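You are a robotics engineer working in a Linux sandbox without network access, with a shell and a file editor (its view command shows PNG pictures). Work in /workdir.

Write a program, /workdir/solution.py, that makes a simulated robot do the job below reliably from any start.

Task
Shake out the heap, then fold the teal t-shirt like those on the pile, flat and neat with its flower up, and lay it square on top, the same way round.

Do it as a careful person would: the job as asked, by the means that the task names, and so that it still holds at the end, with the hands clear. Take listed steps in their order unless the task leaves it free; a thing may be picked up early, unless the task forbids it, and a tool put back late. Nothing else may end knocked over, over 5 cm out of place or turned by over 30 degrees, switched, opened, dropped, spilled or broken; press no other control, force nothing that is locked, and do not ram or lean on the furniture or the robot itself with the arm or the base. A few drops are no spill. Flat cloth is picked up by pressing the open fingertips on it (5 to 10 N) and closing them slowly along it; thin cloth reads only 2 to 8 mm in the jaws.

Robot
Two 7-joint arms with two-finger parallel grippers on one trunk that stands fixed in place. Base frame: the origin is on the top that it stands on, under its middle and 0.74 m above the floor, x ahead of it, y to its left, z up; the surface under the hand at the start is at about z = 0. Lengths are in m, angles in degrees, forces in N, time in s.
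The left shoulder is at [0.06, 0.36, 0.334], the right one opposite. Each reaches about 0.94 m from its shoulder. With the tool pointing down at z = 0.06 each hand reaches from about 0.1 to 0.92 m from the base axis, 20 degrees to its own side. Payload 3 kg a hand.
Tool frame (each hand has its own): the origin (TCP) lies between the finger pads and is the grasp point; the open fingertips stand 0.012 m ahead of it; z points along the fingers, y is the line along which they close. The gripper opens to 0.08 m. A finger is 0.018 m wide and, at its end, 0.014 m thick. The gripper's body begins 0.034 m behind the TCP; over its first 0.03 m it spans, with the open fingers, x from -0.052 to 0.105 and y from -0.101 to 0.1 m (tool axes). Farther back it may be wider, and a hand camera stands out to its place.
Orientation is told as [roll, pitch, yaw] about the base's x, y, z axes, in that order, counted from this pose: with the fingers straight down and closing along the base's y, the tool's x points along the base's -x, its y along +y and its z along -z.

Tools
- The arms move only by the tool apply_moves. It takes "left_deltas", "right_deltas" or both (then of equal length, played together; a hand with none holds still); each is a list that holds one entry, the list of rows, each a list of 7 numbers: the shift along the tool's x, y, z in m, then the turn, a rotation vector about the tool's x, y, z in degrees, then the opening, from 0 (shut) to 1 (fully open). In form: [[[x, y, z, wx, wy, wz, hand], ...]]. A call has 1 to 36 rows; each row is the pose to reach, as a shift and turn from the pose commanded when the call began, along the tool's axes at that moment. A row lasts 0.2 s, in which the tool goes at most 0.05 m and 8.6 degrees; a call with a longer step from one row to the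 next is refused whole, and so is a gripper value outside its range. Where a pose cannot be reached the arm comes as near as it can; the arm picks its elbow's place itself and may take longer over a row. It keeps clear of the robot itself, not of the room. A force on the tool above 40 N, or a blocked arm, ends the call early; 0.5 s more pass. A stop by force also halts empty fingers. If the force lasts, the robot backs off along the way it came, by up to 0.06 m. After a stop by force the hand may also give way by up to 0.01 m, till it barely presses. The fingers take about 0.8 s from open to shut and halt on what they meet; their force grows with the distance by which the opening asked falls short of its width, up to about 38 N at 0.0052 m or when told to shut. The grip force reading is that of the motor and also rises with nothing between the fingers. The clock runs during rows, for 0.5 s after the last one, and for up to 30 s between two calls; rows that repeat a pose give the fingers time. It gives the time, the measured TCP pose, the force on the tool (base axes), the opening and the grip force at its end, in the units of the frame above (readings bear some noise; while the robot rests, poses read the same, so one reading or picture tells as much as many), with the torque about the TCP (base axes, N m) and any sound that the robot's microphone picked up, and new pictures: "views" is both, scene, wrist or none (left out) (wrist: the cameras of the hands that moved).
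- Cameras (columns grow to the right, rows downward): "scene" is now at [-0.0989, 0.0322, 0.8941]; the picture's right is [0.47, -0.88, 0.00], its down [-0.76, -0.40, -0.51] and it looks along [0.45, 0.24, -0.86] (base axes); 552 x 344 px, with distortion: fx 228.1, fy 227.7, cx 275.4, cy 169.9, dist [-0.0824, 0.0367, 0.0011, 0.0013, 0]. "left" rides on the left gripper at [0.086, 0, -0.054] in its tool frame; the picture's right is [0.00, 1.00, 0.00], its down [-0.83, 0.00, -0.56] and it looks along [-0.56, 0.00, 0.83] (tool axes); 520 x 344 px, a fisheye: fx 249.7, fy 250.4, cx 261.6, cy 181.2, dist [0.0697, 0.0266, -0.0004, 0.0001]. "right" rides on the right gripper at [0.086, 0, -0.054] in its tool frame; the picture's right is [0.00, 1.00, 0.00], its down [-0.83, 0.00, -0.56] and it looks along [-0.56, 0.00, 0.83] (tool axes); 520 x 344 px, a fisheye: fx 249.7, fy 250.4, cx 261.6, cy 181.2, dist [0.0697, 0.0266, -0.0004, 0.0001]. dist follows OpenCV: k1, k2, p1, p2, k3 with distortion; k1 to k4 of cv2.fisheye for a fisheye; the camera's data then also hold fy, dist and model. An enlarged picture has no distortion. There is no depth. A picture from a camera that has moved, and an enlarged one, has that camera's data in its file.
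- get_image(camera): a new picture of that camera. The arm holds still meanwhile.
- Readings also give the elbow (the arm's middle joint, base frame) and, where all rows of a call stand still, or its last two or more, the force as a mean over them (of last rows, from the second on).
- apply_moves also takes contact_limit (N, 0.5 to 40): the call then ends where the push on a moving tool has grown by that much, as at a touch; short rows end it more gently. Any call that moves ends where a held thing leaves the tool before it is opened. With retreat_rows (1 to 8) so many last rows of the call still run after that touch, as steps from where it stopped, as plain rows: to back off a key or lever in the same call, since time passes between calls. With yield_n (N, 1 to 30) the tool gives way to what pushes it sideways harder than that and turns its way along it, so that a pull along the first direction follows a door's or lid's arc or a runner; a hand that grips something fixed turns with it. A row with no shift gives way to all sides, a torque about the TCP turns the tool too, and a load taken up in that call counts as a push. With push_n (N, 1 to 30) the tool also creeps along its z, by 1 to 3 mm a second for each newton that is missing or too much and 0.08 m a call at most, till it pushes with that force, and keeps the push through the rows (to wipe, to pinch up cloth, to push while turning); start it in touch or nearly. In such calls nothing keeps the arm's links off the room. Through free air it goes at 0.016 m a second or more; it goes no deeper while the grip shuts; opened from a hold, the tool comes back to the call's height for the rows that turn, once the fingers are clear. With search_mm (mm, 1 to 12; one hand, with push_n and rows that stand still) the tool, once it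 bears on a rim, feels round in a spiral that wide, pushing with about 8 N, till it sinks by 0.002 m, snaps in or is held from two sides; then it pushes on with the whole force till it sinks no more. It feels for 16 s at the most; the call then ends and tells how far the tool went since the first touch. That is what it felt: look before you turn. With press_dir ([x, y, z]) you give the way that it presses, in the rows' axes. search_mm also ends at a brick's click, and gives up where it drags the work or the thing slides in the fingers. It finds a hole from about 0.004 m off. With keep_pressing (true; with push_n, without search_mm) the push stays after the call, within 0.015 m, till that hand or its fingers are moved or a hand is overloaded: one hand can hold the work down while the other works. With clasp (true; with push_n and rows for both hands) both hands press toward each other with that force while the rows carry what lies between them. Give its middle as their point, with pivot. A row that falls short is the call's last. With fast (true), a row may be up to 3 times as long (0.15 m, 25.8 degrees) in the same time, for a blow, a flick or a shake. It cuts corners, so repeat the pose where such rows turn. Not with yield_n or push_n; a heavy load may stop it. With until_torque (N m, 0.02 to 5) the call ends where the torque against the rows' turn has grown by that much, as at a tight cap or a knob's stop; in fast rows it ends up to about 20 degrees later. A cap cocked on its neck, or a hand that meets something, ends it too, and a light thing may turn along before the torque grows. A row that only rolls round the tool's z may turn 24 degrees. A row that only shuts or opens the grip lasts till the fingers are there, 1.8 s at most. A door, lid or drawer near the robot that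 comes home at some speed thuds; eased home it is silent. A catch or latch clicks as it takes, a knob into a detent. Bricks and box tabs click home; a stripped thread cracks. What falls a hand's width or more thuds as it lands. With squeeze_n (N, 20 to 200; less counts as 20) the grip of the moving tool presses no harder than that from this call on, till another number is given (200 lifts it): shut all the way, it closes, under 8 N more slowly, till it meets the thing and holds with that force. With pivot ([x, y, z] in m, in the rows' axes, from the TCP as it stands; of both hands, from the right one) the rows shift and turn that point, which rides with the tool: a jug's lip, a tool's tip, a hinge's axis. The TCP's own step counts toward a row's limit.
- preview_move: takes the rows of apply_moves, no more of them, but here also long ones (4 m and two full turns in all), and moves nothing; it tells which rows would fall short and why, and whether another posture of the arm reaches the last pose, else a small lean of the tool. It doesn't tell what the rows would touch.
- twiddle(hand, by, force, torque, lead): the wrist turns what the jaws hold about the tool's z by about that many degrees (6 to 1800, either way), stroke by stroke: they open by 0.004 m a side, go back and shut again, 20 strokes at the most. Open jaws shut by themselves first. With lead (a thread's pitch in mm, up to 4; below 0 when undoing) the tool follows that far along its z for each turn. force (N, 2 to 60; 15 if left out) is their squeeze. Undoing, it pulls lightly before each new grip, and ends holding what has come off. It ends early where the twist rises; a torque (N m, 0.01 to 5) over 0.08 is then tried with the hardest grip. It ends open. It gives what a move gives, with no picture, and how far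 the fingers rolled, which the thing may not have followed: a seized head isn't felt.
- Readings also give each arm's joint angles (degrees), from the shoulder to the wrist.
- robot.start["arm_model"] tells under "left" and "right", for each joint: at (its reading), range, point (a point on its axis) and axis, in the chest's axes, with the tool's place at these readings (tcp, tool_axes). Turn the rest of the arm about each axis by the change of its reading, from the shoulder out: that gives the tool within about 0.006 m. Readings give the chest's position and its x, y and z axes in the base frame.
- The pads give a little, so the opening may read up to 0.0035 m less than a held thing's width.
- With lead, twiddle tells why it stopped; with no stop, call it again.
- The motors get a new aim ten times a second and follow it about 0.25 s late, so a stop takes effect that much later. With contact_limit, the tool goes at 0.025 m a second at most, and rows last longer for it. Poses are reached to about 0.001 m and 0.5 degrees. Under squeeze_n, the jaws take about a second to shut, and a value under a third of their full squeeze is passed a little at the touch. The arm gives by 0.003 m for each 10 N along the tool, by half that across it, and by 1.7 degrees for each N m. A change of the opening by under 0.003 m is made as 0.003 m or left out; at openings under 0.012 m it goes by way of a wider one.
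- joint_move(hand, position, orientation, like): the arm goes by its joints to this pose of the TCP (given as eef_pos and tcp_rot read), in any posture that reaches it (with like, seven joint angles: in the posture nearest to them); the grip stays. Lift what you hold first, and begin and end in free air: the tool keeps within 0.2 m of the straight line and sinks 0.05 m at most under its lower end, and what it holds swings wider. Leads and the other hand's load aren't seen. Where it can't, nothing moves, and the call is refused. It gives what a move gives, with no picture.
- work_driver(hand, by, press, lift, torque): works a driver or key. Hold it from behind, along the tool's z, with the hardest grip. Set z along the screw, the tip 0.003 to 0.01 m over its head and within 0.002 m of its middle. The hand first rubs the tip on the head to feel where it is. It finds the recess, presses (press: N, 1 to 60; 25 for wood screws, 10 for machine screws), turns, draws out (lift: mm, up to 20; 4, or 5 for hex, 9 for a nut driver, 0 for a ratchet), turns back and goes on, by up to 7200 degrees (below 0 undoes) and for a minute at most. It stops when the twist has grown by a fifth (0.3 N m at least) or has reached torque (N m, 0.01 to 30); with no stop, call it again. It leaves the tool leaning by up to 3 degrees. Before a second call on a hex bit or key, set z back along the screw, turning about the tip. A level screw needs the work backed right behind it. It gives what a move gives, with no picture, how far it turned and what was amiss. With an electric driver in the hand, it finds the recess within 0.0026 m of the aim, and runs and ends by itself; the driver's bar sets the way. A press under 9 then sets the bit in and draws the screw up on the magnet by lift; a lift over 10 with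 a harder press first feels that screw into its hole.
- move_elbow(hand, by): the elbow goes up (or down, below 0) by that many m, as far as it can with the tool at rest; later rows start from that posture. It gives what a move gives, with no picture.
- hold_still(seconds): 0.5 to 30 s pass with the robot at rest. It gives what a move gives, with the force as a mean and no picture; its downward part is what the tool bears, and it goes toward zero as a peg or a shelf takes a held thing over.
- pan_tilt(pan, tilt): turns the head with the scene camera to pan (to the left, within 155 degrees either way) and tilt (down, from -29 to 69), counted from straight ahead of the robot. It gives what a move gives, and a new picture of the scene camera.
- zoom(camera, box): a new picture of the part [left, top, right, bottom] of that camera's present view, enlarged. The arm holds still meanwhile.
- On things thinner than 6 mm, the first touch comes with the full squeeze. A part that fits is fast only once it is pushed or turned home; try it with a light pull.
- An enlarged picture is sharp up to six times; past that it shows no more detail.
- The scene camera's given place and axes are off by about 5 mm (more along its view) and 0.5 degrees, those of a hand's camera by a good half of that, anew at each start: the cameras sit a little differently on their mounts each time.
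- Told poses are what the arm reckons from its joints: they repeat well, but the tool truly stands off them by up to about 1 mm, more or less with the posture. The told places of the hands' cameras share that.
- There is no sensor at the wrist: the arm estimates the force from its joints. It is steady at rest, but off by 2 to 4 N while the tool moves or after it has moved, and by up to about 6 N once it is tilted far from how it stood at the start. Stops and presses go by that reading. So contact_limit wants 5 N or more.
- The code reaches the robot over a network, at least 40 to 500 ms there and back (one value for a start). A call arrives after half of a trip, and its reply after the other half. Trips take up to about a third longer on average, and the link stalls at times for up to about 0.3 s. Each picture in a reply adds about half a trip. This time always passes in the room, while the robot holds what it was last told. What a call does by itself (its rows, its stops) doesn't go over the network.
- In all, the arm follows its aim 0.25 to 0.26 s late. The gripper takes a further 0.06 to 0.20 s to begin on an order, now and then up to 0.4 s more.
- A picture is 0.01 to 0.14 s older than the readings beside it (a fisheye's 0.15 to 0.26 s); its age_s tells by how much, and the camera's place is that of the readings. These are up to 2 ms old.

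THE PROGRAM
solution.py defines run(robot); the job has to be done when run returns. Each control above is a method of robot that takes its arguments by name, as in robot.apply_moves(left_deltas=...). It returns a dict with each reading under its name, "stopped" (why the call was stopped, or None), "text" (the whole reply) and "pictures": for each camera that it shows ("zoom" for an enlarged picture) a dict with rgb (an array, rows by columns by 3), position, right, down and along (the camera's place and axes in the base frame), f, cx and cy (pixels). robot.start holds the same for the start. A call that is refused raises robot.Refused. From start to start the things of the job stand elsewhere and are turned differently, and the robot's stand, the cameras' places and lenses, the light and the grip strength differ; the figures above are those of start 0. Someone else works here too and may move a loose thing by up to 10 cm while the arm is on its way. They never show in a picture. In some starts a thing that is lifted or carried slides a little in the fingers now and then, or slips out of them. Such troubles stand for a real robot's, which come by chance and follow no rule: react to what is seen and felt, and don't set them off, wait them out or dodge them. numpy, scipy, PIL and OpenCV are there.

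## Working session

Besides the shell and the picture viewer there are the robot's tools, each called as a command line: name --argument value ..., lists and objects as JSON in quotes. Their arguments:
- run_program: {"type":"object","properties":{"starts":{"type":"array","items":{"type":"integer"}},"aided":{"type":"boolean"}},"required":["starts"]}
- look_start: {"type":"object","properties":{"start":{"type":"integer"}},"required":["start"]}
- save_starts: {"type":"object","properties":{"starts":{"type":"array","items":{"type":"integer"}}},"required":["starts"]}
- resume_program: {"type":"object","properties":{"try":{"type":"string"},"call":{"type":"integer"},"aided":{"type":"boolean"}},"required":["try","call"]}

Start 0 reads:
t: 0.0
left_eef_pos: [0.3348, 0.495, 0.3457]
left_tcp_rot: [0.0, -0.1, 0.0]
left_contact_force: [0.0, 0.0, 0.0]
left_torque: [0.0, 0.0, 0.0]
left_gripper_width: 0.0799
left_finger_force: 0.0
left_joint angles: [-27.3, -46.0, 1.0, 156.9, 0.9, 69.1, -26.9]
left_elbow: [-0.091, 0.281, 0.6131]
right_eef_pos: [0.5237, 0.0773, 0.2697]
right_tcp_rot: [0.0, -0.1, 0.0]
right_contact_force: [0.0, 0.0, 0.0]
right_torque: [0.0, 0.0, 0.0]
right_gripper_width: 0.0799
right_finger_force: 0.1
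right_joint angles: [-4.4, 29.7, 55.5, 101.8, -27.3, 63.0, 60.4]
right_elbow: [0.262, -0.3072, 0.5851]
chest position: [0.0, -0.0, 0.334]
chest axes: [[1.0, 0.0004, 0.0], [-0.0004, 1.0, 0.0], [0.0, 0.0, 1.0]]
head pan, tilt: [27.8, 59.5]
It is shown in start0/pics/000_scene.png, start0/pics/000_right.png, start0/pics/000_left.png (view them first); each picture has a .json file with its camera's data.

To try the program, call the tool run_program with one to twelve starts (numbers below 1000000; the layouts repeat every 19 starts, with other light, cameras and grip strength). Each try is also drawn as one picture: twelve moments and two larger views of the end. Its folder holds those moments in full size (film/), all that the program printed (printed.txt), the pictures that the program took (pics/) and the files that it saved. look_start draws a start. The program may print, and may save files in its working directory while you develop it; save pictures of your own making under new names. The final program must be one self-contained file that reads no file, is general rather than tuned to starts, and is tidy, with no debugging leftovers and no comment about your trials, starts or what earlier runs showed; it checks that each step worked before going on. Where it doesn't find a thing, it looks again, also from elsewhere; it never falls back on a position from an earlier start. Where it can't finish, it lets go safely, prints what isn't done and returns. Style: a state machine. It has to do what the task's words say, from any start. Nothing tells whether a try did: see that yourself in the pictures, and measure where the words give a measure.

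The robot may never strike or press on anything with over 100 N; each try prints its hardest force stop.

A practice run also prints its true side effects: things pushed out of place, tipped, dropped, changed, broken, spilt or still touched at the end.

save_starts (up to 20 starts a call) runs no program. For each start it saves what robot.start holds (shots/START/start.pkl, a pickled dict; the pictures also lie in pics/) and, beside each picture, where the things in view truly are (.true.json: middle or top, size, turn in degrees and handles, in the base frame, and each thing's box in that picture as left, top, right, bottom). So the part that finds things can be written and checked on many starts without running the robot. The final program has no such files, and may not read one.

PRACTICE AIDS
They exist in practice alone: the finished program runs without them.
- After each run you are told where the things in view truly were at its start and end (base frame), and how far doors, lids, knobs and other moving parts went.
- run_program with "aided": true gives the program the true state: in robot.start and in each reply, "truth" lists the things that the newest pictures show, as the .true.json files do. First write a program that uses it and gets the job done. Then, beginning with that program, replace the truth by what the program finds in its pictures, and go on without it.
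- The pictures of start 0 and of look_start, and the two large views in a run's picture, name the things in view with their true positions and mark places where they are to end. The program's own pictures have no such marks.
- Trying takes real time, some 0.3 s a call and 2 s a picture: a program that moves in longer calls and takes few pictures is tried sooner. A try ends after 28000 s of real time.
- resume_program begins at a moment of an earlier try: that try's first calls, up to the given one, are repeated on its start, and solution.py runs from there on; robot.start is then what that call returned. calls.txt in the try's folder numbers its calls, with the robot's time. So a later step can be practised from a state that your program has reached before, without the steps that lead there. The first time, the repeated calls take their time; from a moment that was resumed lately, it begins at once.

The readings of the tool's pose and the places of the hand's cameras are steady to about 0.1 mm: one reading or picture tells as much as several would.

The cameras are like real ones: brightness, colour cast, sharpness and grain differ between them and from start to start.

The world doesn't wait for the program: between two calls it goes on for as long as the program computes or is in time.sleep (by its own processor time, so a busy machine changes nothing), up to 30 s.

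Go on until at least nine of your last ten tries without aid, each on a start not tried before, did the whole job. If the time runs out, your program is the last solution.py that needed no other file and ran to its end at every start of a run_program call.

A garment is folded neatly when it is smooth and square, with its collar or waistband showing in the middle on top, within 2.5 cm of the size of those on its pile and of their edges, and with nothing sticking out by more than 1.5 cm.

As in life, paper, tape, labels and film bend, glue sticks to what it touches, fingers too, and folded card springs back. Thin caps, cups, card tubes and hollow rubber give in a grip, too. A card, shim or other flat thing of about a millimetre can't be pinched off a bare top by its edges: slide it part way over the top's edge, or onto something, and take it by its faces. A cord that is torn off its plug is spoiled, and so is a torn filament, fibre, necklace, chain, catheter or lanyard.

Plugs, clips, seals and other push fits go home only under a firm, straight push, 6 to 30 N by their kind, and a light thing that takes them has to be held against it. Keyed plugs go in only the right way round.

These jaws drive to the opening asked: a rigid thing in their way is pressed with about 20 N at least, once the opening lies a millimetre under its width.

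```bash
cd /workdir; ls -laR . | head -50; cat start0/pics/*.json; nproc; free -g; python3 -V; pip list 2>/dev/null
```

```text
.:
total 16
drwxr-xr-x  4 agent agent 4096 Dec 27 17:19 .
drwxr-xr-x 22 root  root  4096 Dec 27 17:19 ..
drwxr-xr-x  2 agent agent 4096 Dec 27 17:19 pics
drwxr-xr-x  3 agent agent 4096 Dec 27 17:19 start0

./pics:
total 8
drwxr-xr-x 2 agent agent 4096 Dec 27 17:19 .
drwxr-xr-x 4 agent agent 4096 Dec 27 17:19 ..

./start0:
total 12
drwxr-xr-x 3 agent agent 4096 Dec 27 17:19 .
drwxr-xr-x 4 agent agent 4096 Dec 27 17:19 ..
drwxr-xr-x 2 agent agent 4096 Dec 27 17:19 pics

./start0/pics:
total 784
drwxr-xr-x 2 agent agent   4096 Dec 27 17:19 .
drwxr-xr-x 3 agent agent   4096 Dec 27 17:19 ..
-rw-r--r-- 1 agent agent    273 Jan  1  1970 000_left.json
-rw-r--r-- 1 agent agent 246260 Jan  1  1970 000_left.png
-rw-r--r-- 1 agent agent    271 Jan  1  1970 000_right.json
-rw-r--r-- 1 agent agent 251953 Jan  1  1970 000_right.png
-rw-r--r-- 1 agent agent    277 Jan  1  1970 000_scene.json
-rw-r--r-- 1 agent agent 278050 Jan  1  1970 000_scene.png
{"position": [0.2483, 0.4944, 0.3996], "right": [-0.0005, 1.0, -0.0018], "down": [0.8252, 0.0014, 0.5648], "along": [0.5648, -0.0012, -0.8252], "f": 249.7, "cx": 261.6, "cy": 181.2, "fy": 250.4, "dist": [0.0697, 0.0266, -0.0004, 0.0001], "model": "fisheye", "age_s": 0.176}{"position": [0.4377, 0.0777, 0.3235], "right": [0.0003, 1.0, -0.0009], "down": [0.8254, 0.0004, 0.5645], "along": [0.5644, -0.0009, -0.8254], "f": 249.7, "cx": 261.6, "cy": 181.2, "fy": 250.4, "dist": [0.0697, 0.0266, -0.0004, 0.0001], "model": "fisheye", "age_s": 0.19}{"position": [-0.0989, 0.0322, 0.8941], "right": [0.4669, -0.8843, 0.0], "down": [-0.7617, -0.4021, -0.5081], "along": [0.4493, 0.2372, -0.8613], "f": 228.1, "cx": 275.4, "cy": 169.9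, "fy": 227.7, "dist": [-0.0824, 0.0367, 0.0011, 0.0013, 0], "model": "radial", "age_s": 0.041}2
               total        used        free      shared  buff/cache   available
Mem:               3           0           3           0           0           3
Swap:              0           0           0
Python 3.13.15
```

View /workdir/start0/pics/000_scene.png

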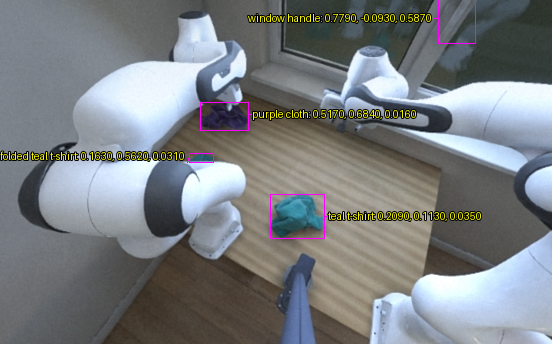

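View /workdir/start0/pics/000_right.png

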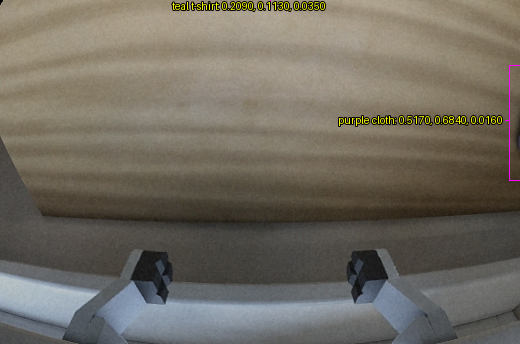

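View /workdir/start0/pics/000_left.png

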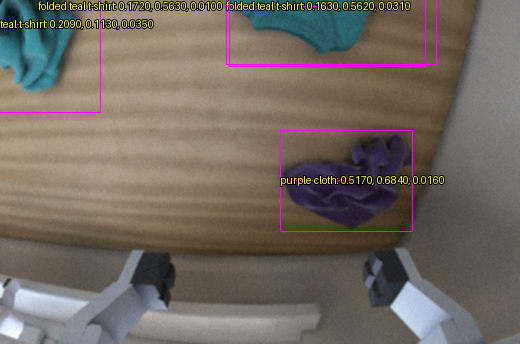

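save_starts --starts '[0,1,2,3,4,5,6,7,8,9,10,11,12,13,14,15,16,17,18]'

```text
shots/0: start.pkl, pics/000_scene.true.json, pics/000_right.true.json, pics/000_left.true.json
shots/1: start.pkl, pics/000_scene.true.json, pics/000_right.true.json, pics/000_left.true.json
shots/2: start.pkl, pics/000_scene.true.json, pics/000_right.true.json, pics/000_left.true.json
shots/3: start.pkl, pics/000_scene.true.json, pics/000_right.true.json, pics/000_left.true.json
shots/4: start.pkl, pics/000_scene.true.json, pics/000_right.true.json, pics/000_left.true.json
shots/5: start.pkl, pics/000_scene.true.json, pics/000_right.true.json, pics/000_left.true.json
shots/6: start.pkl, pics/000_scene.true.json, pics/000_right.true.json, pics/000_left.true.json
shots/7: start.pkl, pics/000_scene.true.json, pics/000_right.true.json, pics/000_left.true.json
shots/8: start.pkl, pics/000_scene.true.json, pics/000_right.true.json, pics/000_left.true.json
shots/9: start.pkl, pics/000_scene.true.json, pics/000_right.true.json, pics/000_left.true.json
shots/10: start.pkl, pics/000_scene.true.json, pics/000_right.true.json, pics/000_left.true.json
shots/11: start.pkl, pics/000_scene.true.json, pics/000_right.true.json, pics/000_left.true.json
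shots/12: start.pkl, pics/000_scene.true.json, pics/000_right.true.json, pics/000_left.true.json
shots/13: start.pkl, pics/000_scene.true.json, pics/000_right.true.json, pics/000_left.true.json
shots/14: start.pkl, pics/000_scene.true.json, pics/000_right.true.json, pics/000_left.true.json
shots/15: start.pkl, pics/000_scene.true.json, pics/000_right.true.json, pics/000_left.true.json
shots/16: start.pkl, pics/000_scene.true.json, pics/000_right.true.json, pics/000_left.true.json
shots/17: start.pkl, pics/000_scene.true.json, pics/000_right.true.json, pics/000_left.true.json
shots/18: start.pkl, pics/000_scene.true.json, pics/000_right.true.json, pics/000_left.true.json
```

look_start --start 1

```text
t: 0.0
left_eef_pos: [0.4122, 0.5331, 0.3744]
left_tcp_rot: [0.0, 0.1, 0.0]
left_contact_force: [0.0, 0.0, 0.0]
left_torque: [0.0, 0.0, 0.0]
left_gripper_width: 0.08
left_finger_force: 0.1
left_joint angles: [-26.9, -29.1, 0.7, 141.4, 0.3, 67.8, -26.4]
left_elbow: [-0.0131, 0.322, 0.65]
right_eef_pos: [0.6174, 0.0361, 0.2942]
right_tcp_rot: [0.0, 0.0, 0.1]
right_contact_force: [0.0, 0.0, 0.0]
right_torque: [0.0, 0.0, 0.0]
right_gripper_width: 0.08
right_finger_force: 0.0
right_joint angles: [31.8, 25.7, 4.4, 88.5, -2.1, 65.8, 36.6]
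right_elbow: [0.236, -0.243, 0.5831]
chest position: [0.0001, -0.0001, 0.3339]
chest axes: [[1.0, 0.0004, 0.0], [-0.0004, 1.0, 0.0], [0.0, 0.0, 1.0]]
head pan, tilt: [14.4, 66.7]
pictures: runs/002_start1/pics/000_scene.png, runs/002_start1/pics/000_right.png, runs/002_start1/pics/000_left.png
```

```bash
cd /workdir; cat shots/0/pics/000_scene.true.json; echo; cat shots/0/pics/000_left.true.json; echo; python3 -c "
import pickle
s=pickle.load(open('shots/0/start.pkl','rb'))
for k,v in s.items():
    if k=='pictures':
        for c,p in v.items(): print(c,{a:(b if a!='rgb' else b.shape) for a,b in p.items()})
    else: print(k,':',v)
"; python3 -c "
import numpy,scipy,cv2,PIL;print(numpy.__version__,scipy.__version__,cv2.__version__,PIL.__version__)
import importlib
for m in ['matplotlib','skimage','sklearn','mujoco','numba','torch']:
    try: importlib.import_module(m);print(m,'ok')
    except Exception as e: print(m,'no')
"; which gcc g++ cc clang
```

```text
{"time_s": 0.0, "things": [{"name": "teal t-shirt", "centre": [0.209, 0.113, 0.035], "corners": [[0.105, 0.122, 0.007], [0.215, -0.006, 0.011], [0.315, 0.085, 0.002], [0.21, 0.206, 0.007]], "top_z": 0.117, "own_corners": [[0.216, 0.157, 0.001], [0.236, 0.107, 0.002], [0.219, -0.002, 0.001], [0.151, 0.153, 0.001]], "lies_open": 0.18, "neck": [0.208, 0.084, 0.056], "box": [270, 194, 324, 238]}, {"name": "folded teal t-shirt", "centre": [0.163, 0.562, 0.031], "size": [0.189, 0.229, 0.021], "yaw": -107.0, "tilt": 0, "foot_top_z": [0.021, 0.042], "box": [189, 153, 213, 162]}, {"name": "folded teal t-shirt", "centre": [0.172, 0.563, 0.01], "size": [0.189, 0.229, 0.021], "yaw": -110.0, "tilt": 0, "foot_top_z": [-0.002, 0.022]}, {"name": "purple cloth", "centre": [0.517, 0.684, 0.016], "corners": [[0.429, 0.661, 0.013],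 [0.491, 0.526, 0.022], [0.648, 0.703, 0.001], [0.483, 0.796, 0.001]], "top_z": 0.06, "own_corners": [[0.483, 0.796, 0.001], [0.429, 0.661, 0.013], [0.491, 0.526, 0.022], [0.628, 0.707, 0.001]], "lies_open": 0.37, "box": [200, 102, 248, 130]}, {"name": "window handle", "centre": [0.779, -0.093, 0.587], "handles": [[0.771, -0.094, 0.548]], "moves": "turns", "axis": [-1.0, 0.0, 0.0], "pivot": [0.813, -0.094, 0.628], "now": 0.0, "shut_open": [0.0, 90.0], "box": [438, -6, 475, 43]}]}
{"time_s": 0.0, "things": [{"name": "teal t-shirt", "centre": [0.209, 0.113, 0.035], "corners": [[0.105, 0.122, 0.007], [0.215, -0.006, 0.011], [0.315, 0.085, 0.002], [0.21, 0.206, 0.007]], "top_z": 0.117, "own_corners": [[0.216, 0.157, 0.001], [0.236, 0.107, 0.002], [0.219, -0.002, 0.001], [0.151, 0.153, 0.001]], "lies_open": 0.18, "neck": [0.208, 0.084, 0.056], "box": [-52, -60, 100, 112]}, {"name": "folded teal t-shirt", "centre": [0.163, 0.562, 0.031], "size": [0.189, 0.229, 0.021], "yaw": -107.0, "tilt": 0, "foot_top_z": [0.021, 0.042], "box": [226, -139, 436, 64]}, {"name": "folded teal t-shirt", "centre": [0.172, 0.563, 0.01], "size": [0.189, 0.229, 0.021], "yaw": -110.0, "tilt": 0, "foot_top_z": [-0.002, 0.022], "box": [229, -80, 425, 66]}, {"name": "purple cloth", "centre": [0.517, 0.684, 0.016], "corners": [[0.429, 0.661, 0.013], [0.491, 0.526, 0.022], [0.648, 0.703, 0.001], [0.483, 0.796, 0.001]], "top_z": 0.06, "own_corners": [[0.483, 0.796, 0.001], [0.429, 0.661, 0.013], [0.491, 0.526, 0.022], [0.628, 0.707, 0.001]], "lies_open": 0.37, "box": [280, 130, 412, 231]}, {"name": "window handle", "centre": [0.779, -0.093, 0.587], "handles": [[0.771, -0.094, 0.548]], "moves": "turns", "axis": [-1.0, 0.0, 0.0], "pivot": [0.813, -0.094, 0.628], "now": 0.0, "shut_open": [0.0, 90.0]}]}
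stopped : None
text : t: 0.0
left_eef_pos: [0.3348, 0.495, 0.3457]
left_tcp_rot: [0.0, -0.1, 0.0]
left_contact_force: [0.0, 0.0, 0.0]
left_torque: [0.0, 0.0, 0.0]
left_gripper_width: 0.0799
left_finger_force: 0.0
left_joint angles: [-27.3, -46.0, 1.0, 156.9, 0.9, 69.1, -26.9]
left_elbow: [-0.091, 0.281, 0.6131]
right_eef_pos: [0.5237, 0.0773, 0.2697]
right_tcp_rot: [0.0, -0.1, 0.0]
right_contact_force: [0.0, 0.0, 0.0]
right_torque: [0.0, 0.0, 0.0]
right_gripper_width: 0.0799
right_finger_force: 0.1
right_joint angles: [-4.4, 29.7, 55.5, 101.8, -27.3, 63.0, 60.4]
right_elbow: [0.262, -0.3072, 0.5851]
chest position: [0.0, -0.0, 0.334]
chest axes: [[1.0, 0.0004, 0.0], [-0.0004, 1.0, 0.0], [0.0, 0.0, 1.0]]
head pan, tilt: [27.8, 59.5]
t : 0.0
left_eef_pos : [0.3348, 0.495, 0.3457]
left_tcp_rot : [0.0, -0.1, 0.0]
left_contact_force : [0.0, 0.0, 0.0]
left_torque : [0.0, 0.0, 0.0]
left_gripper_width : 0.0799
left_finger_force : 0.0
left_joint angles : [-27.3, -46.0, 1.0, 156.9, 0.9, 69.1, -26.9]
left_elbow : [-0.091, 0.281, 0.6131]
right_eef_pos : [0.5237, 0.0773, 0.2697]
right_tcp_rot : [0.0, -0.1, 0.0]
right_contact_force : [0.0, 0.0, 0.0]
right_torque : [0.0, 0.0, 0.0]
right_gripper_width : 0.0799
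right_finger_force : 0.1
right_joint angles : [-4.4, 29.7, 55.5, 101.8, -27.3, 63.0, 60.4]
right_elbow : [0.262, -0.3072, 0.5851]
chest position : [0.0, -0.0, 0.334]
chest axes : [[1.0, 0.0004, 0.0], [-0.0004, 1.0, 0.0], [0.0, 0.0, 1.0]]
head pan, tilt : [27.8, 59.5]
scene {'position': array([-0.0989,  0.0322,  0.8941]), 'right': array([ 0.4669, -0.8843,  0.    ]), 'down': array([-0.7617, -0.4021, -0.5081]), 'along': array([ 0.4493,  0.2372, -0.8613]), 'f': 228.1, 'cx': 275.4, 'cy': 169.9, 'fy': 227.7, 'dist': array([-0.0824,  0.0367,  0.0011,  0.0013,  0.    ]), 'model': 'radial', 'age_s': 0.041, 'rgb': (344, 552, 3)}
right {'position': array([0.4377, 0.0777, 0.3235]), 'right': array([ 3.e-04,  1.e+00, -9.e-04]), 'down': array([8.254e-01, 4.000e-04, 5.645e-01]), 'along': array([ 0.5644, -0.0009, -0.8254]), 'f': 249.7, 'cx': 261.6, 'cy': 181.2, 'fy': 250.4, 'dist': array([ 0.0697,  0.0266, -0.0004,  0.0001]), 'model': 'fisheye', 'age_s': 0.19, 'rgb': (344, 520, 3)}
left {'position': array([0.2483, 0.4944, 0.3996]), 'right': array([-5.0e-04,  1.0e+00, -1.8e-03]), 'down': array([0.8252, 0.0014, 0.5648]), 'along': array([ 0.5648, -0.0012, -0.8252]), 'f': 249.7, 'cx': 261.6, 'cy': 181.2, 'fy': 250.4, 'dist': array([ 0.0697,  0.0266, -0.0004,  0.0001]), 'model': 'fisheye', 'age_s': 0.176, 'rgb': (344, 520, 3)}
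arm_model : {'left': {'at': [-27.31, -46.02, 1.03, 156.93, 0.85, 69.06, -26.88], 'range': [[-164.0, 164.0], [-99.0, 99.0], [-164.0, 164.0], [6.0, 174.0], [-164.0, 164.0], [-33.0, 179.0], [-209.0, 119.0]], 'point': [[0.06, 0.36, 0.0], [0.06, 0.36, 0.0], [-0.142, 0.2556, 0.2195], [-0.0905, 0.2806, 0.2788], [0.2562, 0.4551, 0.2188], [0.2562, 0.4551, 0.2188], [0.3348, 0.4949, 0.1119]], 'axis': [[0.0, 0.0, -1.0], [-0.4589, 0.8885, 0.0], [0.6394, 0.3302, -0.6944], [-0.4477, 0.8941, 0.0129], [-0.8332, -0.4224, 0.3569], [-0.4525, 0.8918, -0.001], [-0.0009, 0.0006, 1.0]], 'slides': [False, False, False, False, False, False, False], 'tcp': [0.3349, 0.4948, 0.0119], 'tool_axes': [[-1.0, -0.0005, -0.0009], [-0.0005, 1.0, -0.0006], [0.0009, -0.0006, -1.0]]}, 'right': {'at': [-4.35, 29.71, 55.46, 101.81, -27.28, 63.03, 60.42], 'range': [[-164.0, 164.0], [-99.0, 99.0], [-164.0, 164.0], [6.0, 174.0], [-164.0, 164.0], [-33.0, 179.0], [-209.0, 119.0]], 'point': [[0.06, -0.36, 0.0], [0.06, -0.36, 0.0], [0.2162, -0.3719, 0.2745], [0.2618, -0.3072, 0.2513], [0.4803, 0.0006, 0.1428], [0.4803, 0.0006, 0.1428], [0.5238, 0.0772, 0.0359]], 'axis': [[0.0, 0.0, 1.0], [0.0759, 0.9971, 0.0], [0.4942, -0.0376, 0.8686], [-0.6704, 0.6196, 0.4082], [0.4406, 0.7751, -0.4528], [-0.8695, 0.494, -0.0005], [0.0009, 0.0005, -1.0]], 'slides': [False, False, False, False, False, False, False], 'tcp': [0.5239, 0.0773, -0.0641], 'tool_axes': [[-1.0, 0.0004, -0.0009], [0.0004, 1.0, 0.0005], [0.0009, 0.0005, -1.0]]}}
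2.3.5 1.16.1 4.12.0 12.3.0
matplotlib no
skimage no
sklearn no
mujoco ok
numba no
torch nowhich: no gcc in (/usr/local/sbin:/usr/local/bin:/usr/sbin:/usr/bin:/sbin:/bin)
which: no g++ in (/usr/local/sbin:/usr/local/bin:/usr/sbin:/usr/bin:/sbin:/bin)
which: no cc in (/usr/local/sbin:/usr/local/bin:/usr/sbin:/usr/bin:/sbin:/bin)
which: no clang in (/usr/local/sbin:/usr/local/bin:/usr/sbin:/usr/bin:/sbin:/bin)
```

View /workdir/runs/002_start1/pics/000_scene.png

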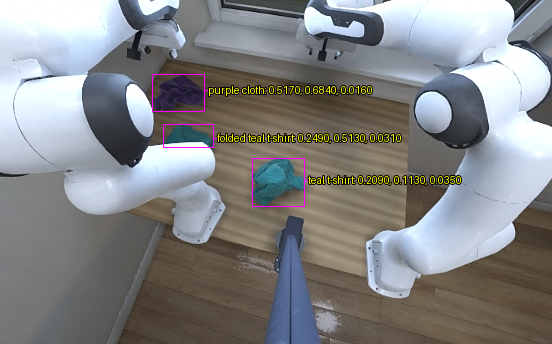

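```bash
cd /workdir; cat > tools_summ.py <<'E'
import pickle,json,numpy as np,cv2
ims=[]
for i in range(19):
    s=pickle.load(open(f'shots/{i}/start.pkl','rb'))
    seen={}
    for c in ['scene','left','right']:
        for t in json.load(open(f'shots/{i}/pics/000_{c}.true.json'))['things']:
            seen[(t['name'],tuple(t['centre']))]=t
    print(i, s['left_eef_pos'],s['right_eef_pos'],s['head pan, tilt'], s['pictures']['scene']['position'])
    for t in seen.values():
        if 'window' in t['name']: continue
        print('   ',t['name'],t['centre'],t.get('size',''),t.get('yaw',''),t.get('lies_open',''),t.get('top_z',''))
    ims.append(s['pictures']['scene']['rgb'])
ims.append(np.zeros_like(ims[0]))
ims=[cv2.resize(i,(552,344)) for i in ims]
for k in range(2):
    g=np.vstack([np.hstack(ims[k*9+r*3:k*9+r*3+3]) for r in range(3)])
    cv2.imwrite(f'pics/all{k}.png',g[:,:,::-1])
E
python3 tools_summ.py
```

```text
0 [0.3348, 0.495, 0.3457] [0.5237, 0.0773, 0.2697] [27.8, 59.5] [-0.0989  0.0322  0.8941]
    teal t-shirt [0.209, 0.113, 0.035]   0.18 0.117
    folded teal t-shirt [0.163, 0.562, 0.031] [0.189, 0.229, 0.021] -107.0  
    folded teal t-shirt [0.172, 0.563, 0.01] [0.189, 0.229, 0.021] -110.0  
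    purple cloth [0.517, 0.684, 0.016]   0.37 0.06
1 [0.4122, 0.5331, 0.3744] [0.6174, 0.0361, 0.2942] [14.4, 66.7] [-0.102   0.0149  0.8859]
    teal t-shirt [0.209, 0.113, 0.035]   0.18 0.117
    folded teal t-shirt [0.249, 0.513, 0.031] [0.189, 0.229, 0.021] -102.0  
    folded teal t-shirt [0.258, 0.511, 0.01] [0.189, 0.229, 0.021] -104.0  
    purple cloth [0.517, 0.684, 0.016]   0.37 0.06
2 [0.445, 0.5033, 0.3611] [0.6946, -0.3603, 0.2408] [21.8, 68.4] [-0.1065  0.0213  0.8841]
    teal t-shirt [0.209, 0.113, 0.035]   0.18 0.117
    folded teal t-shirt [0.226, 0.519, 0.031] [0.189, 0.229, 0.021] -84.0  
    purple cloth [0.518, 0.683, 0.016]   0.37 0.06
    folded teal t-shirt [0.238, 0.527, 0.01] [0.189, 0.229, 0.021] -87.0  
3 [0.4295, 0.4603, 0.3456] [0.5221, 0.017, 0.371] [22.8, 62.0] [-0.0992  0.0256  0.8911]
    teal t-shirt [0.206, 0.091, 0.032]   0.21 0.111
    purple cloth [0.518, 0.683, 0.016]   0.37 0.06
    folded teal t-shirt [0.182, 0.556, 0.031] [0.189, 0.229, 0.021] -100.0  
    folded teal t-shirt [0.192, 0.553, 0.01] [0.189, 0.229, 0.021] -102.0  
4 [0.3995, 0.47, 0.3749] [0.529, 0.0502, 0.3127] [11.0, 71.6] [-0.1078  0.0101  0.8811]
    teal t-shirt [0.109, 0.113, 0.035]   0.18 0.117
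    purple cloth [0.417, 0.684, 0.016]   0.37 0.06
5 [0.4843, 0.465, 0.3001] [0.4847, 0.0073, 0.3633] [12.8, 68.6] [-0.104   0.0127  0.8841]
    teal t-shirt [0.209, 0.087, 0.035]   0.18 0.117
    purple cloth [0.518, 0.683, 0.016]   0.37 0.06
    folded teal t-shirt [0.259, 0.552, 0.031] [0.189, 0.229, 0.021] -75.0  
    folded teal t-shirt [0.269, 0.564, 0.01] [0.189, 0.229, 0.021] -77.0  
6 [0.6065, -0.0181, 0.3031] [0.6943, -0.3594, 0.3033] [-28.6, 61.2] [-0.1012 -0.032   0.8921]
    teal t-shirt [0.212, -0.191, 0.032]   0.2 0.111
7 [0.5473, -0.0514, 0.3093] [0.3729, -0.5588, 0.2885] [-49.6, 62.5] [-0.1176 -0.0498  0.8905]
    teal t-shirt [0.212, -0.191, 0.032]   0.2 0.111
8 [0.4486, 0.5001, 0.3392] [0.6363, 0.0149, 0.3421] [53.8, 68.8] [-0.1262  0.0461  0.8838]
    teal t-shirt [0.106, 0.091, 0.032]   0.21 0.111
    purple cloth [0.417, 0.684, 0.016]   0.37 0.06
    folded teal t-shirt [0.181, 0.567, 0.031] [0.189, 0.229, 0.021] -86.0  
    folded teal t-shirt [0.193, 0.573, 0.01] [0.189, 0.229, 0.021] -89.0  
9 [0.5506, -0.1011, 0.2792] [0.3059, -0.4355, 0.3223] [-28.0, 66.4] [-0.1067 -0.0283  0.8863]
    teal t-shirt [0.212, -0.191, 0.032]   0.2 0.111
10 [0.5891, -0.0998, 0.271] [0.4117, -0.508, 0.3629] [-17.1, 65.2] [-0.1008 -0.0182  0.8875]
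    teal t-shirt [0.209, -0.187, 0.035]   0.18 0.117
11 [0.4063, 0.5229, 0.2782] [0.5714, 0.0481, 0.3473] [32.2, 60.6] [-0.1028  0.0361  0.8928]
    teal t-shirt [0.212, 0.109, 0.032]   0.2 0.111
    folded teal t-shirt [0.248, 0.52, 0.031] [0.189, 0.229, 0.021] -97.0  
    folded teal t-shirt [0.258, 0.516, 0.01] [0.189, 0.229, 0.021] -99.0  
    purple cloth [0.517, 0.684, 0.016]   0.37 0.06
12 [0.485, -0.0115, 0.3035] [0.4157, -0.4378, 0.343] [-50.0, 62.8] [-0.1182 -0.0499  0.8902]
    teal t-shirt [0.209, -0.187, 0.035]   0.18 0.117
    folded teal t-shirt [0.246, 0.17, 0.031] [0.189, 0.229, 0.021] -84.0  
    folded teal t-shirt [0.258, 0.178, 0.01] [0.189, 0.229, 0.021] -86.0  
13 [0.4349, 0.5087, 0.2966] [0.6002, 0.0046, 0.3578] [24.7, 60.2] [-0.098   0.0284  0.8933]
    teal t-shirt [0.212, 0.109, 0.032]   0.2 0.111
    purple cloth [0.517, 0.684, 0.016]   0.37 0.06
    folded teal t-shirt [0.183, 0.562, 0.031] [0.189, 0.229, 0.021] -95.0  
    folded teal t-shirt [0.193, 0.56, 0.01] [0.189, 0.229, 0.021] -98.0  
14 [0.6079, -0.067, 0.2658] [0.3734, -0.4101, 0.3448] [-35.3, 66.7] [-0.1111 -0.0347  0.8859]
    teal t-shirt [0.209, -0.187, 0.035]   0.18 0.117
15 [0.4307, 0.5201, 0.3608] [0.4844, 0.0239, 0.3508] [3.6, 67.2] [-0.1008  0.0037  0.8855]
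    teal t-shirt [0.106, 0.091, 0.032]   0.21 0.111
    purple cloth [0.418, 0.683, 0.016]   0.37 0.06
16 [0.5475, -0.0277, 0.3625] [0.4006, -0.4362, 0.372] [-52.9, 68.8] [-0.1254 -0.0456  0.8838]
    teal t-shirt [0.212, -0.191, 0.032]   0.2 0.111
17 [0.3441, 0.5238, 0.3001] [0.6117, 0.0104, 0.3296] [40.9, 64.9] [-0.1129  0.0407  0.8878]
    teal t-shirt [0.112, 0.109, 0.032]   0.2 0.111
    folded teal t-shirt [0.161, 0.569, 0.031] [0.189, 0.229, 0.021] -98.0  
    purple cloth [0.418, 0.683, 0.016]   0.37 0.06
    folded teal t-shirt [0.171, 0.565, 0.01] [0.189, 0.229, 0.021] -100.0  
18 [0.4575, 0.4918, 0.3058] [0.4844, -0.0164, 0.3465] [14.5, 66.3] [-0.1014  0.0151  0.8863]
    teal t-shirt [0.209, 0.087, 0.035]   0.18 0.117
    folded teal t-shirt [0.25, 0.513, 0.031] [0.189, 0.229, 0.021] -107.0  
    purple cloth [0.517, 0.684, 0.016]   0.37 0.06
    folded teal t-shirt [0.26, 0.514, 0.01] [0.189, 0.229, 0.021] -109.0  
```

View /workdir/pics/all0.png

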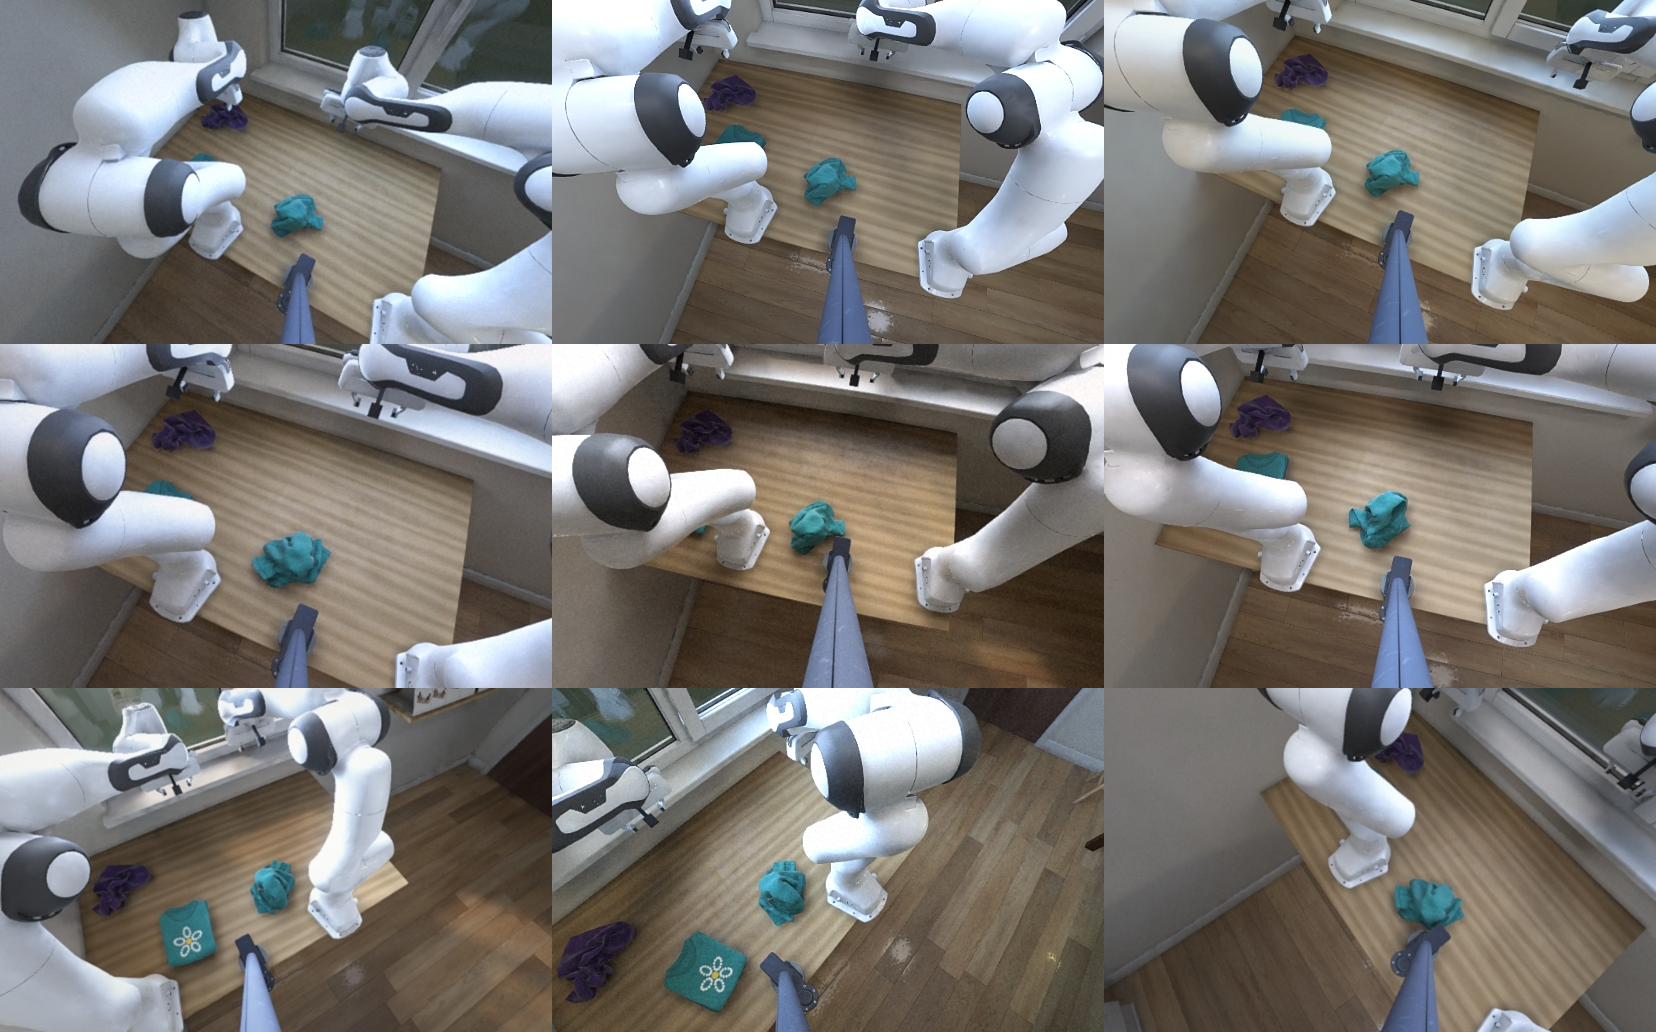

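View /workdir/pics/all1.png

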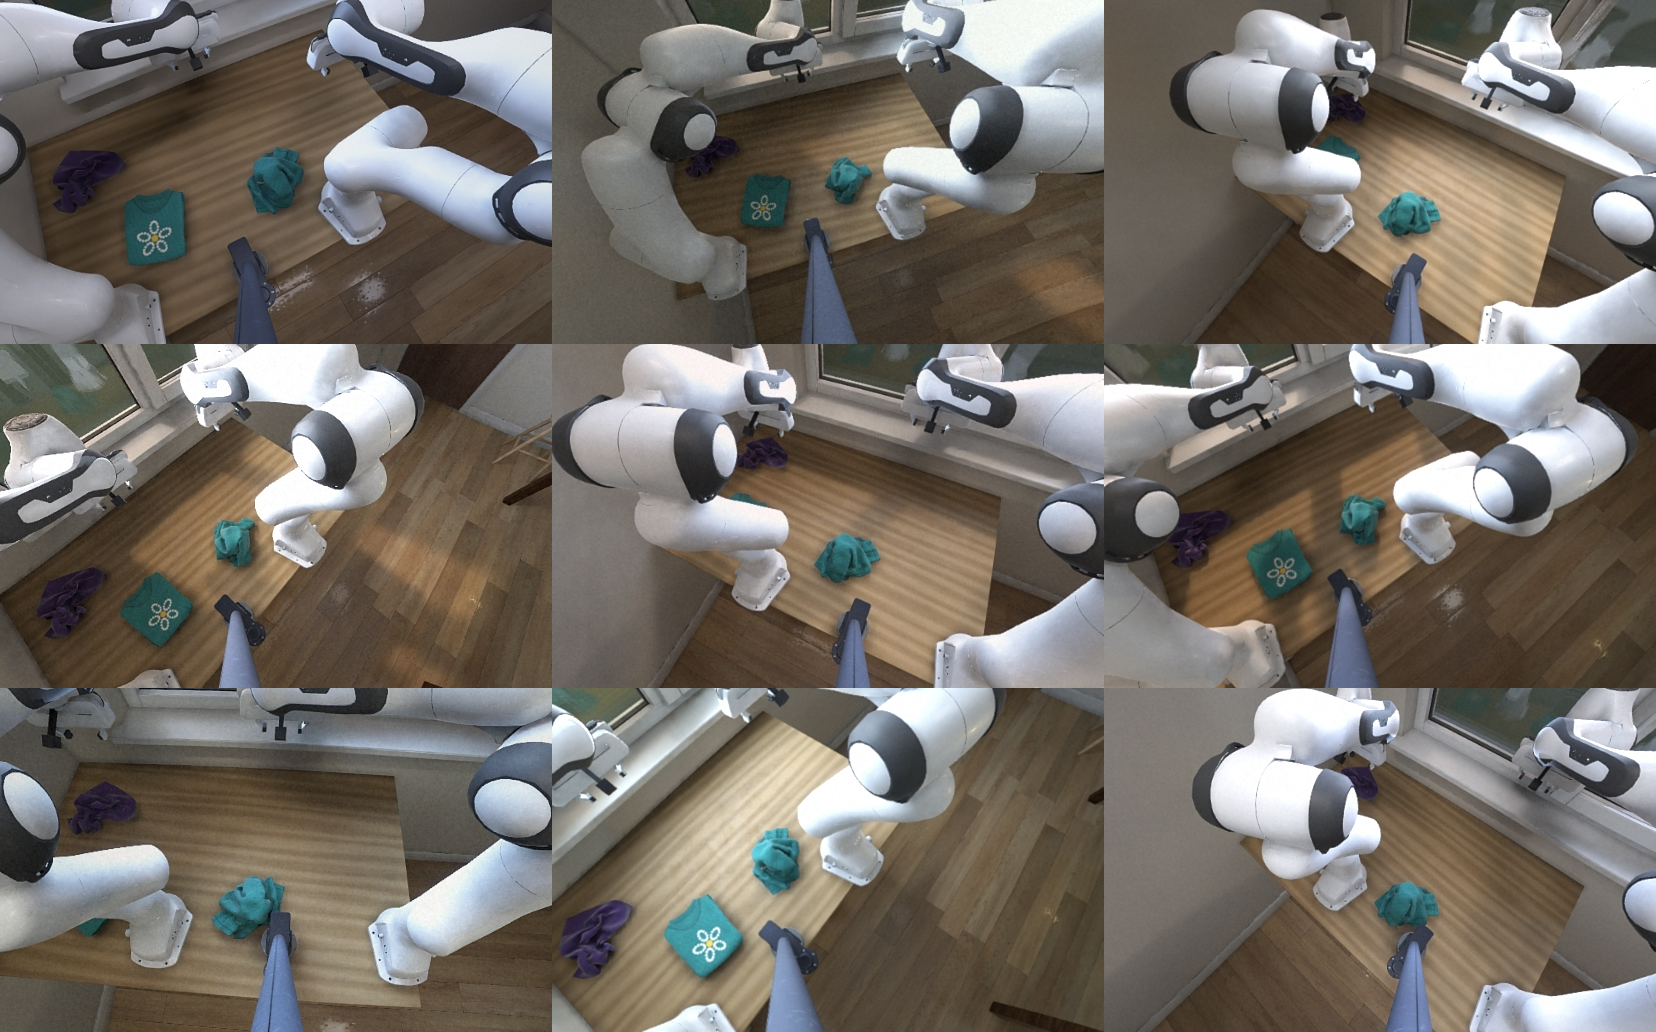

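```bash
cd /workdir; mkdir -p dev; cat > dev/base.py <<'E'
import time, pickle, math
import numpy as np, cv2
from scipy.spatial.transform import Rotation as Rot, Slerp
R0=np.diag([-1.,1.,-1.])
def ori(roll=0,pitch=0,yaw=0):
    return Rot.from_euler('xyz',[roll,pitch,yaw],degrees=True).as_matrix()@R0
def rpy(R):
    return Rot.from_matrix(R@R0).as_euler('xyz',degrees=True)
class Bot:
    def __init__(s,robot):
        s.r=robot; s.last=robot.start; s.p={}; s.R={}; s.g={}
        for h in ('left','right'):
            s.sync(h); s.g[h]=1.0 if s.last[h+'_gripper_width']>0.02 else 0.0
    def sync(s,h):
        s.p[h]=np.array(s.last[h+'_eef_pos'],float); s.R[h]=ori(*s.last[h+'_tcp_rot'])
    def took(s,r,tag=''):
        s.last=r
        print(tag,'t',r.get('t'),'wall %.1f'%(time.time()-T0),'stop',r.get('stopped'),*[ (h[0],r[h+'_eef_pos'],r[h+'_tcp_rot'],r[h+'_contact_force'],r[h+'_gripper_width']) for h in ('left','right')],flush=True)
        return r
    def play(s,paths,tag='',**kw):
        n=max(len(v) for v in paths.values())
        for i in range(0,n,36):
            args={}; end={}
            for h,path in paths.items():
                path=list(path)+[path[-1]]*(n-len(path))
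                rows=[]
                for p,R,g in path[i:i+36]:
                    rows.append([*map(float,s.R[h].T@(p-s.p[h])),*map(float,Rot.from_matrix(s.R[h].T@R).as_rotvec(degrees=True)),float(g)])
                    end[h]=(p,R,g)
                args[h+'_deltas']=[rows]
            r=s.took(s.r.apply_moves(**args,**kw),tag)
            for h,(p,R,g) in end.items():
                s.p[h],s.R[h],s.g[h]=np.array(p,float),R,g
                if r['stopped'] or np.linalg.norm(np.array(r[h+'_eef_pos'])-p)>0.006 or 'push_n' in kw: s.sync(h)
            if r['stopped']: print(r['text']); break
        return r
    def line(s,h,p=None,R=None,g=None,n=None,step=0.045,frm=None):
        p0,Ra,g0=frm or (s.p[h],s.R[h],s.g[h])
        p=p0 if p is None else np.array(p,float); R=Ra if R is None else R; g=g0 if g is None else g
        rv=Rot.from_matrix(Ra.T@R).as_rotvec()
        m=max(1,math.ceil(np.linalg.norm(p-p0)/step),math.ceil(np.degrees(np.linalg.norm(rv))/8.3))
        n=max(n or 0,m)
        return [(p0+(p-p0)*k/n,Ra@Rot.from_rotvec(rv*k/n).as_matrix(),g0+(g-g0)*k/n) for k in range(1,n+1)]
    def go(s,step=0.045,tag='go',n=0,kw={},**t):
        n=max([n]+[len(s.line(h,*a,step=step)) for h,a in t.items()])
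        return s.play({h:s.line(h,*a,n=n,step=step) for h,a in t.items()},tag,**kw)
    def pic(s,c):
        r=s.r.get_image(camera=c); print('pic',c,'wall %.1f'%(time.time()-T0),r.get('truth'),flush=True); return r['pictures'][c]
T0=time.time()
E
cat > dev/e1.py <<'E'
def run(robot):
    b=Bot(robot)
    print(dir(robot))
    r=b.go(left=([0.30,0.45,0.45],ori(0,0,0)),right=([0.35,-0.3,0.45],ori(0,0,0)))
    print(r['text'])
    r=robot.pan_tilt(pan=0,tilt=60); print(r['text']); print(r.keys())
    b.go(left=([0.45,0.25,0.35],ori(0,34,0)))
    b.go(left=([0.32,0.22,0.27],ori(0,34,0)))
    b.pic('left')
    r=robot.zoom(camera='scene',box=[150,100,400,260]); print(r['text']); print({k:v for k,v in r['pictures']['zoom'].items() if k!='rgb'})
    b.go(left=([0.40,0.45,0.45],ori(0,0,0)),right=([0.30,-0.19,0.3],ori(0,0,0)))
    b.go(right=([0.212,-0.191,0.15],ori(0,0,0)))
    b.go(right=([0.212,-0.191,0.04],ori(0,0,0)),step=0.03)
    r=b.go(right=(None,None,0.0),n=5); print(r['text'])
    b.go(right=([0.30,-0.19,0.4],ori(0,0,0)))
    b.go(right=([0.40,-0.1,0.7],ori(0,0,0)))
    b.pic('scene')
    r=robot.pan_tilt(pan=0,tilt=40)
    b.pic('left')
    b.pic('right')
E
cat dev/base.py dev/e1.py > solution.py
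```

```text
(no output)
```

run_program --starts '[6]' --aided true

```text
start 6: the program ran to its end; ended at 22 s after 16 calls; force stops 0; side effects: none; picture: runs/003_start6/film.png
truly, at the start (base frame, m): teal t-shirt middle [0.212, -0.191, 0.032], its own corners (two of the hem, then the upper outer ends) [[0.133, -0.195, 0.001], [0.205, -0.186, 0.001], [0.261, -0.289, 0.001], [0.157, -0.114, 0.001]], the middle of its top edge [0.296, -0.213, 0.005], 20% lying open
truly, at the end (base frame, m): teal t-shirt middle [0.212, -0.191, 0.032], its own corners (two of the hem, then the upper outer ends) [[0.133, -0.195, 0.001], [0.205, -0.186, 0.001], [0.261, -0.289, 0.001], [0.157, -0.114, 0.001]], the middle of its top edge [0.296, -0.213, 0.005], 20% lying open
truly, parts that move: window handle turns from 0 (shut) to 90 (open) degrees: 0 at the start, 0 to 0 on the way, 0 at the end
2, -7.9, -2.3], 0.08) ('r', [0.2387, -0.1893, 0.1873], [-0.4, 0.6, 0.2], [2.3, -0.4, 1.3], 0.0)
t: 15.9
left_eef_pos: [0.3994, 0.4495, 0.4497]
left_tcp_rot: [0.0, 0.2, -0.2]
left_contact_force: [-1.2, -7.9, -2.3]
left_mean force: [-1.19, -7.87, -2.27]
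left_torque: [0.17, 0.0, 0.13]
left_gripper_width: 0.08
left_finger_force: 0.1
left_joint angles: [11.0, -40.4, -19.0, 136.2, -12.3, 83.0, -2.3]
left_elbow: [-0.078, 0.4139, 0.625]
right_eef_pos: [0.2387, -0.1893, 0.1873]
right_tcp_rot: [-0.4, 0.6, 0.2]
right_contact_force: [2.3, -0.4, 1.3]
right_mean force: [2.3, -0.35, 1.34]
right_torque: [-0.03, 0.04, -0.04]
right_gripper_width: 0.0
right_finger_force: 25.9
right_joint angles: [-13.5, -98.5, 75.1, 173.6, 75.7, 100.7, -7.6]
right_elbow: [-0.228, -0.2089, 0.3081]
right joints allow a turn about the tool's z of: [120.0, -200.0]
chest position: [-0.0002, 0.0, 0.3339]
chest axes: [[1.0, 0.0, 0.0], [0.0, 1.0, 0.0001], [0.0, -0.0001, 1.0]]
head pan, tilt: [0.0, 59.9]
hardest press of base, trunk or arm so far: 53 N
stops so far: 1
go t 17.6 wall 20.5 stop None ('l', [0.3995, 0.4496, 0.4499], [0.1, 0.2, -0.2], [-0.8, -7.9, -1.9], 0.08) ('r', [0.2991, -0.1905, 0.3996], [0.2, -0.1, -0.2], [1.7, 1.1, -2.1], 0.0)
go t 19.9 wall 22.8 stop None ('l', [0.3995, 0.4495, 0.4505], [0.3, 0.1, -0.1], [-1.9, -6.9, -0.5], 0.08) ('r', [0.3986, -0.1018, 0.7004], [-0.1, -0.2, -0.3], [1.2, 0.7, -1.2], 0.0)
pic scene wall 23.8 [{'name': 'teal t-shirt', 'centre': [0.212, -0.191, 0.032], 'corners': [[0.111, -0.14, 0.004], [0.26, -0.308, 0.008], [0.31, -0.235, 0.002], [0.141, -0.091, 0.004]], 'top_z': 0.111, 'own_corners': [[0.133, -0.195, 0.001], [0.205, -0.186, 0.001], [0.261, -0.289, 0.001], [0.157, -0.114, 0.001]], 'lies_open': 0.2, 'neck': [0.296, -0.213, 0.005]}]
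pic left wall 26.9 [{'name': 'teal t-shirt', 'centre': [0.212, -0.191, 0.032], 'corners': [[0.111, -0.14, 0.004], [0.26, -0.308, 0.008], [0.31, -0.235, 0.002], [0.141, -0.091, 0.004]], 'top_z': 0.111, 'own_corners': [[0.133, -0.195, 0.001], [0.205, -0.186, 0.001], [0.261, -0.289, 0.001], [0.157, -0.114, 0.001]], 'lies_open': 0.2, 'neck': [0.296, -0.213, 0.005]}]
pic right wall 28.3 [{'name': 'teal t-shirt', 'centre': [0.212, -0.191, 0.032], 'corners': [[0.111, -0.14, 0.004], [0.26, -0.308, 0.008], [0.31, -0.235, 0.002], [0.141, -0.091, 0.004]], 'top_z': 0.111, 'own_corners': [[0.133, -0.195, 0.001], [0.205, -0.186, 0.001], [0.261, -0.289, 0.001], [0.157, -0.114, 0.001]], 'lies_open': 0.2, 'neck': [0.296, -0.213, 0.005]}]
```

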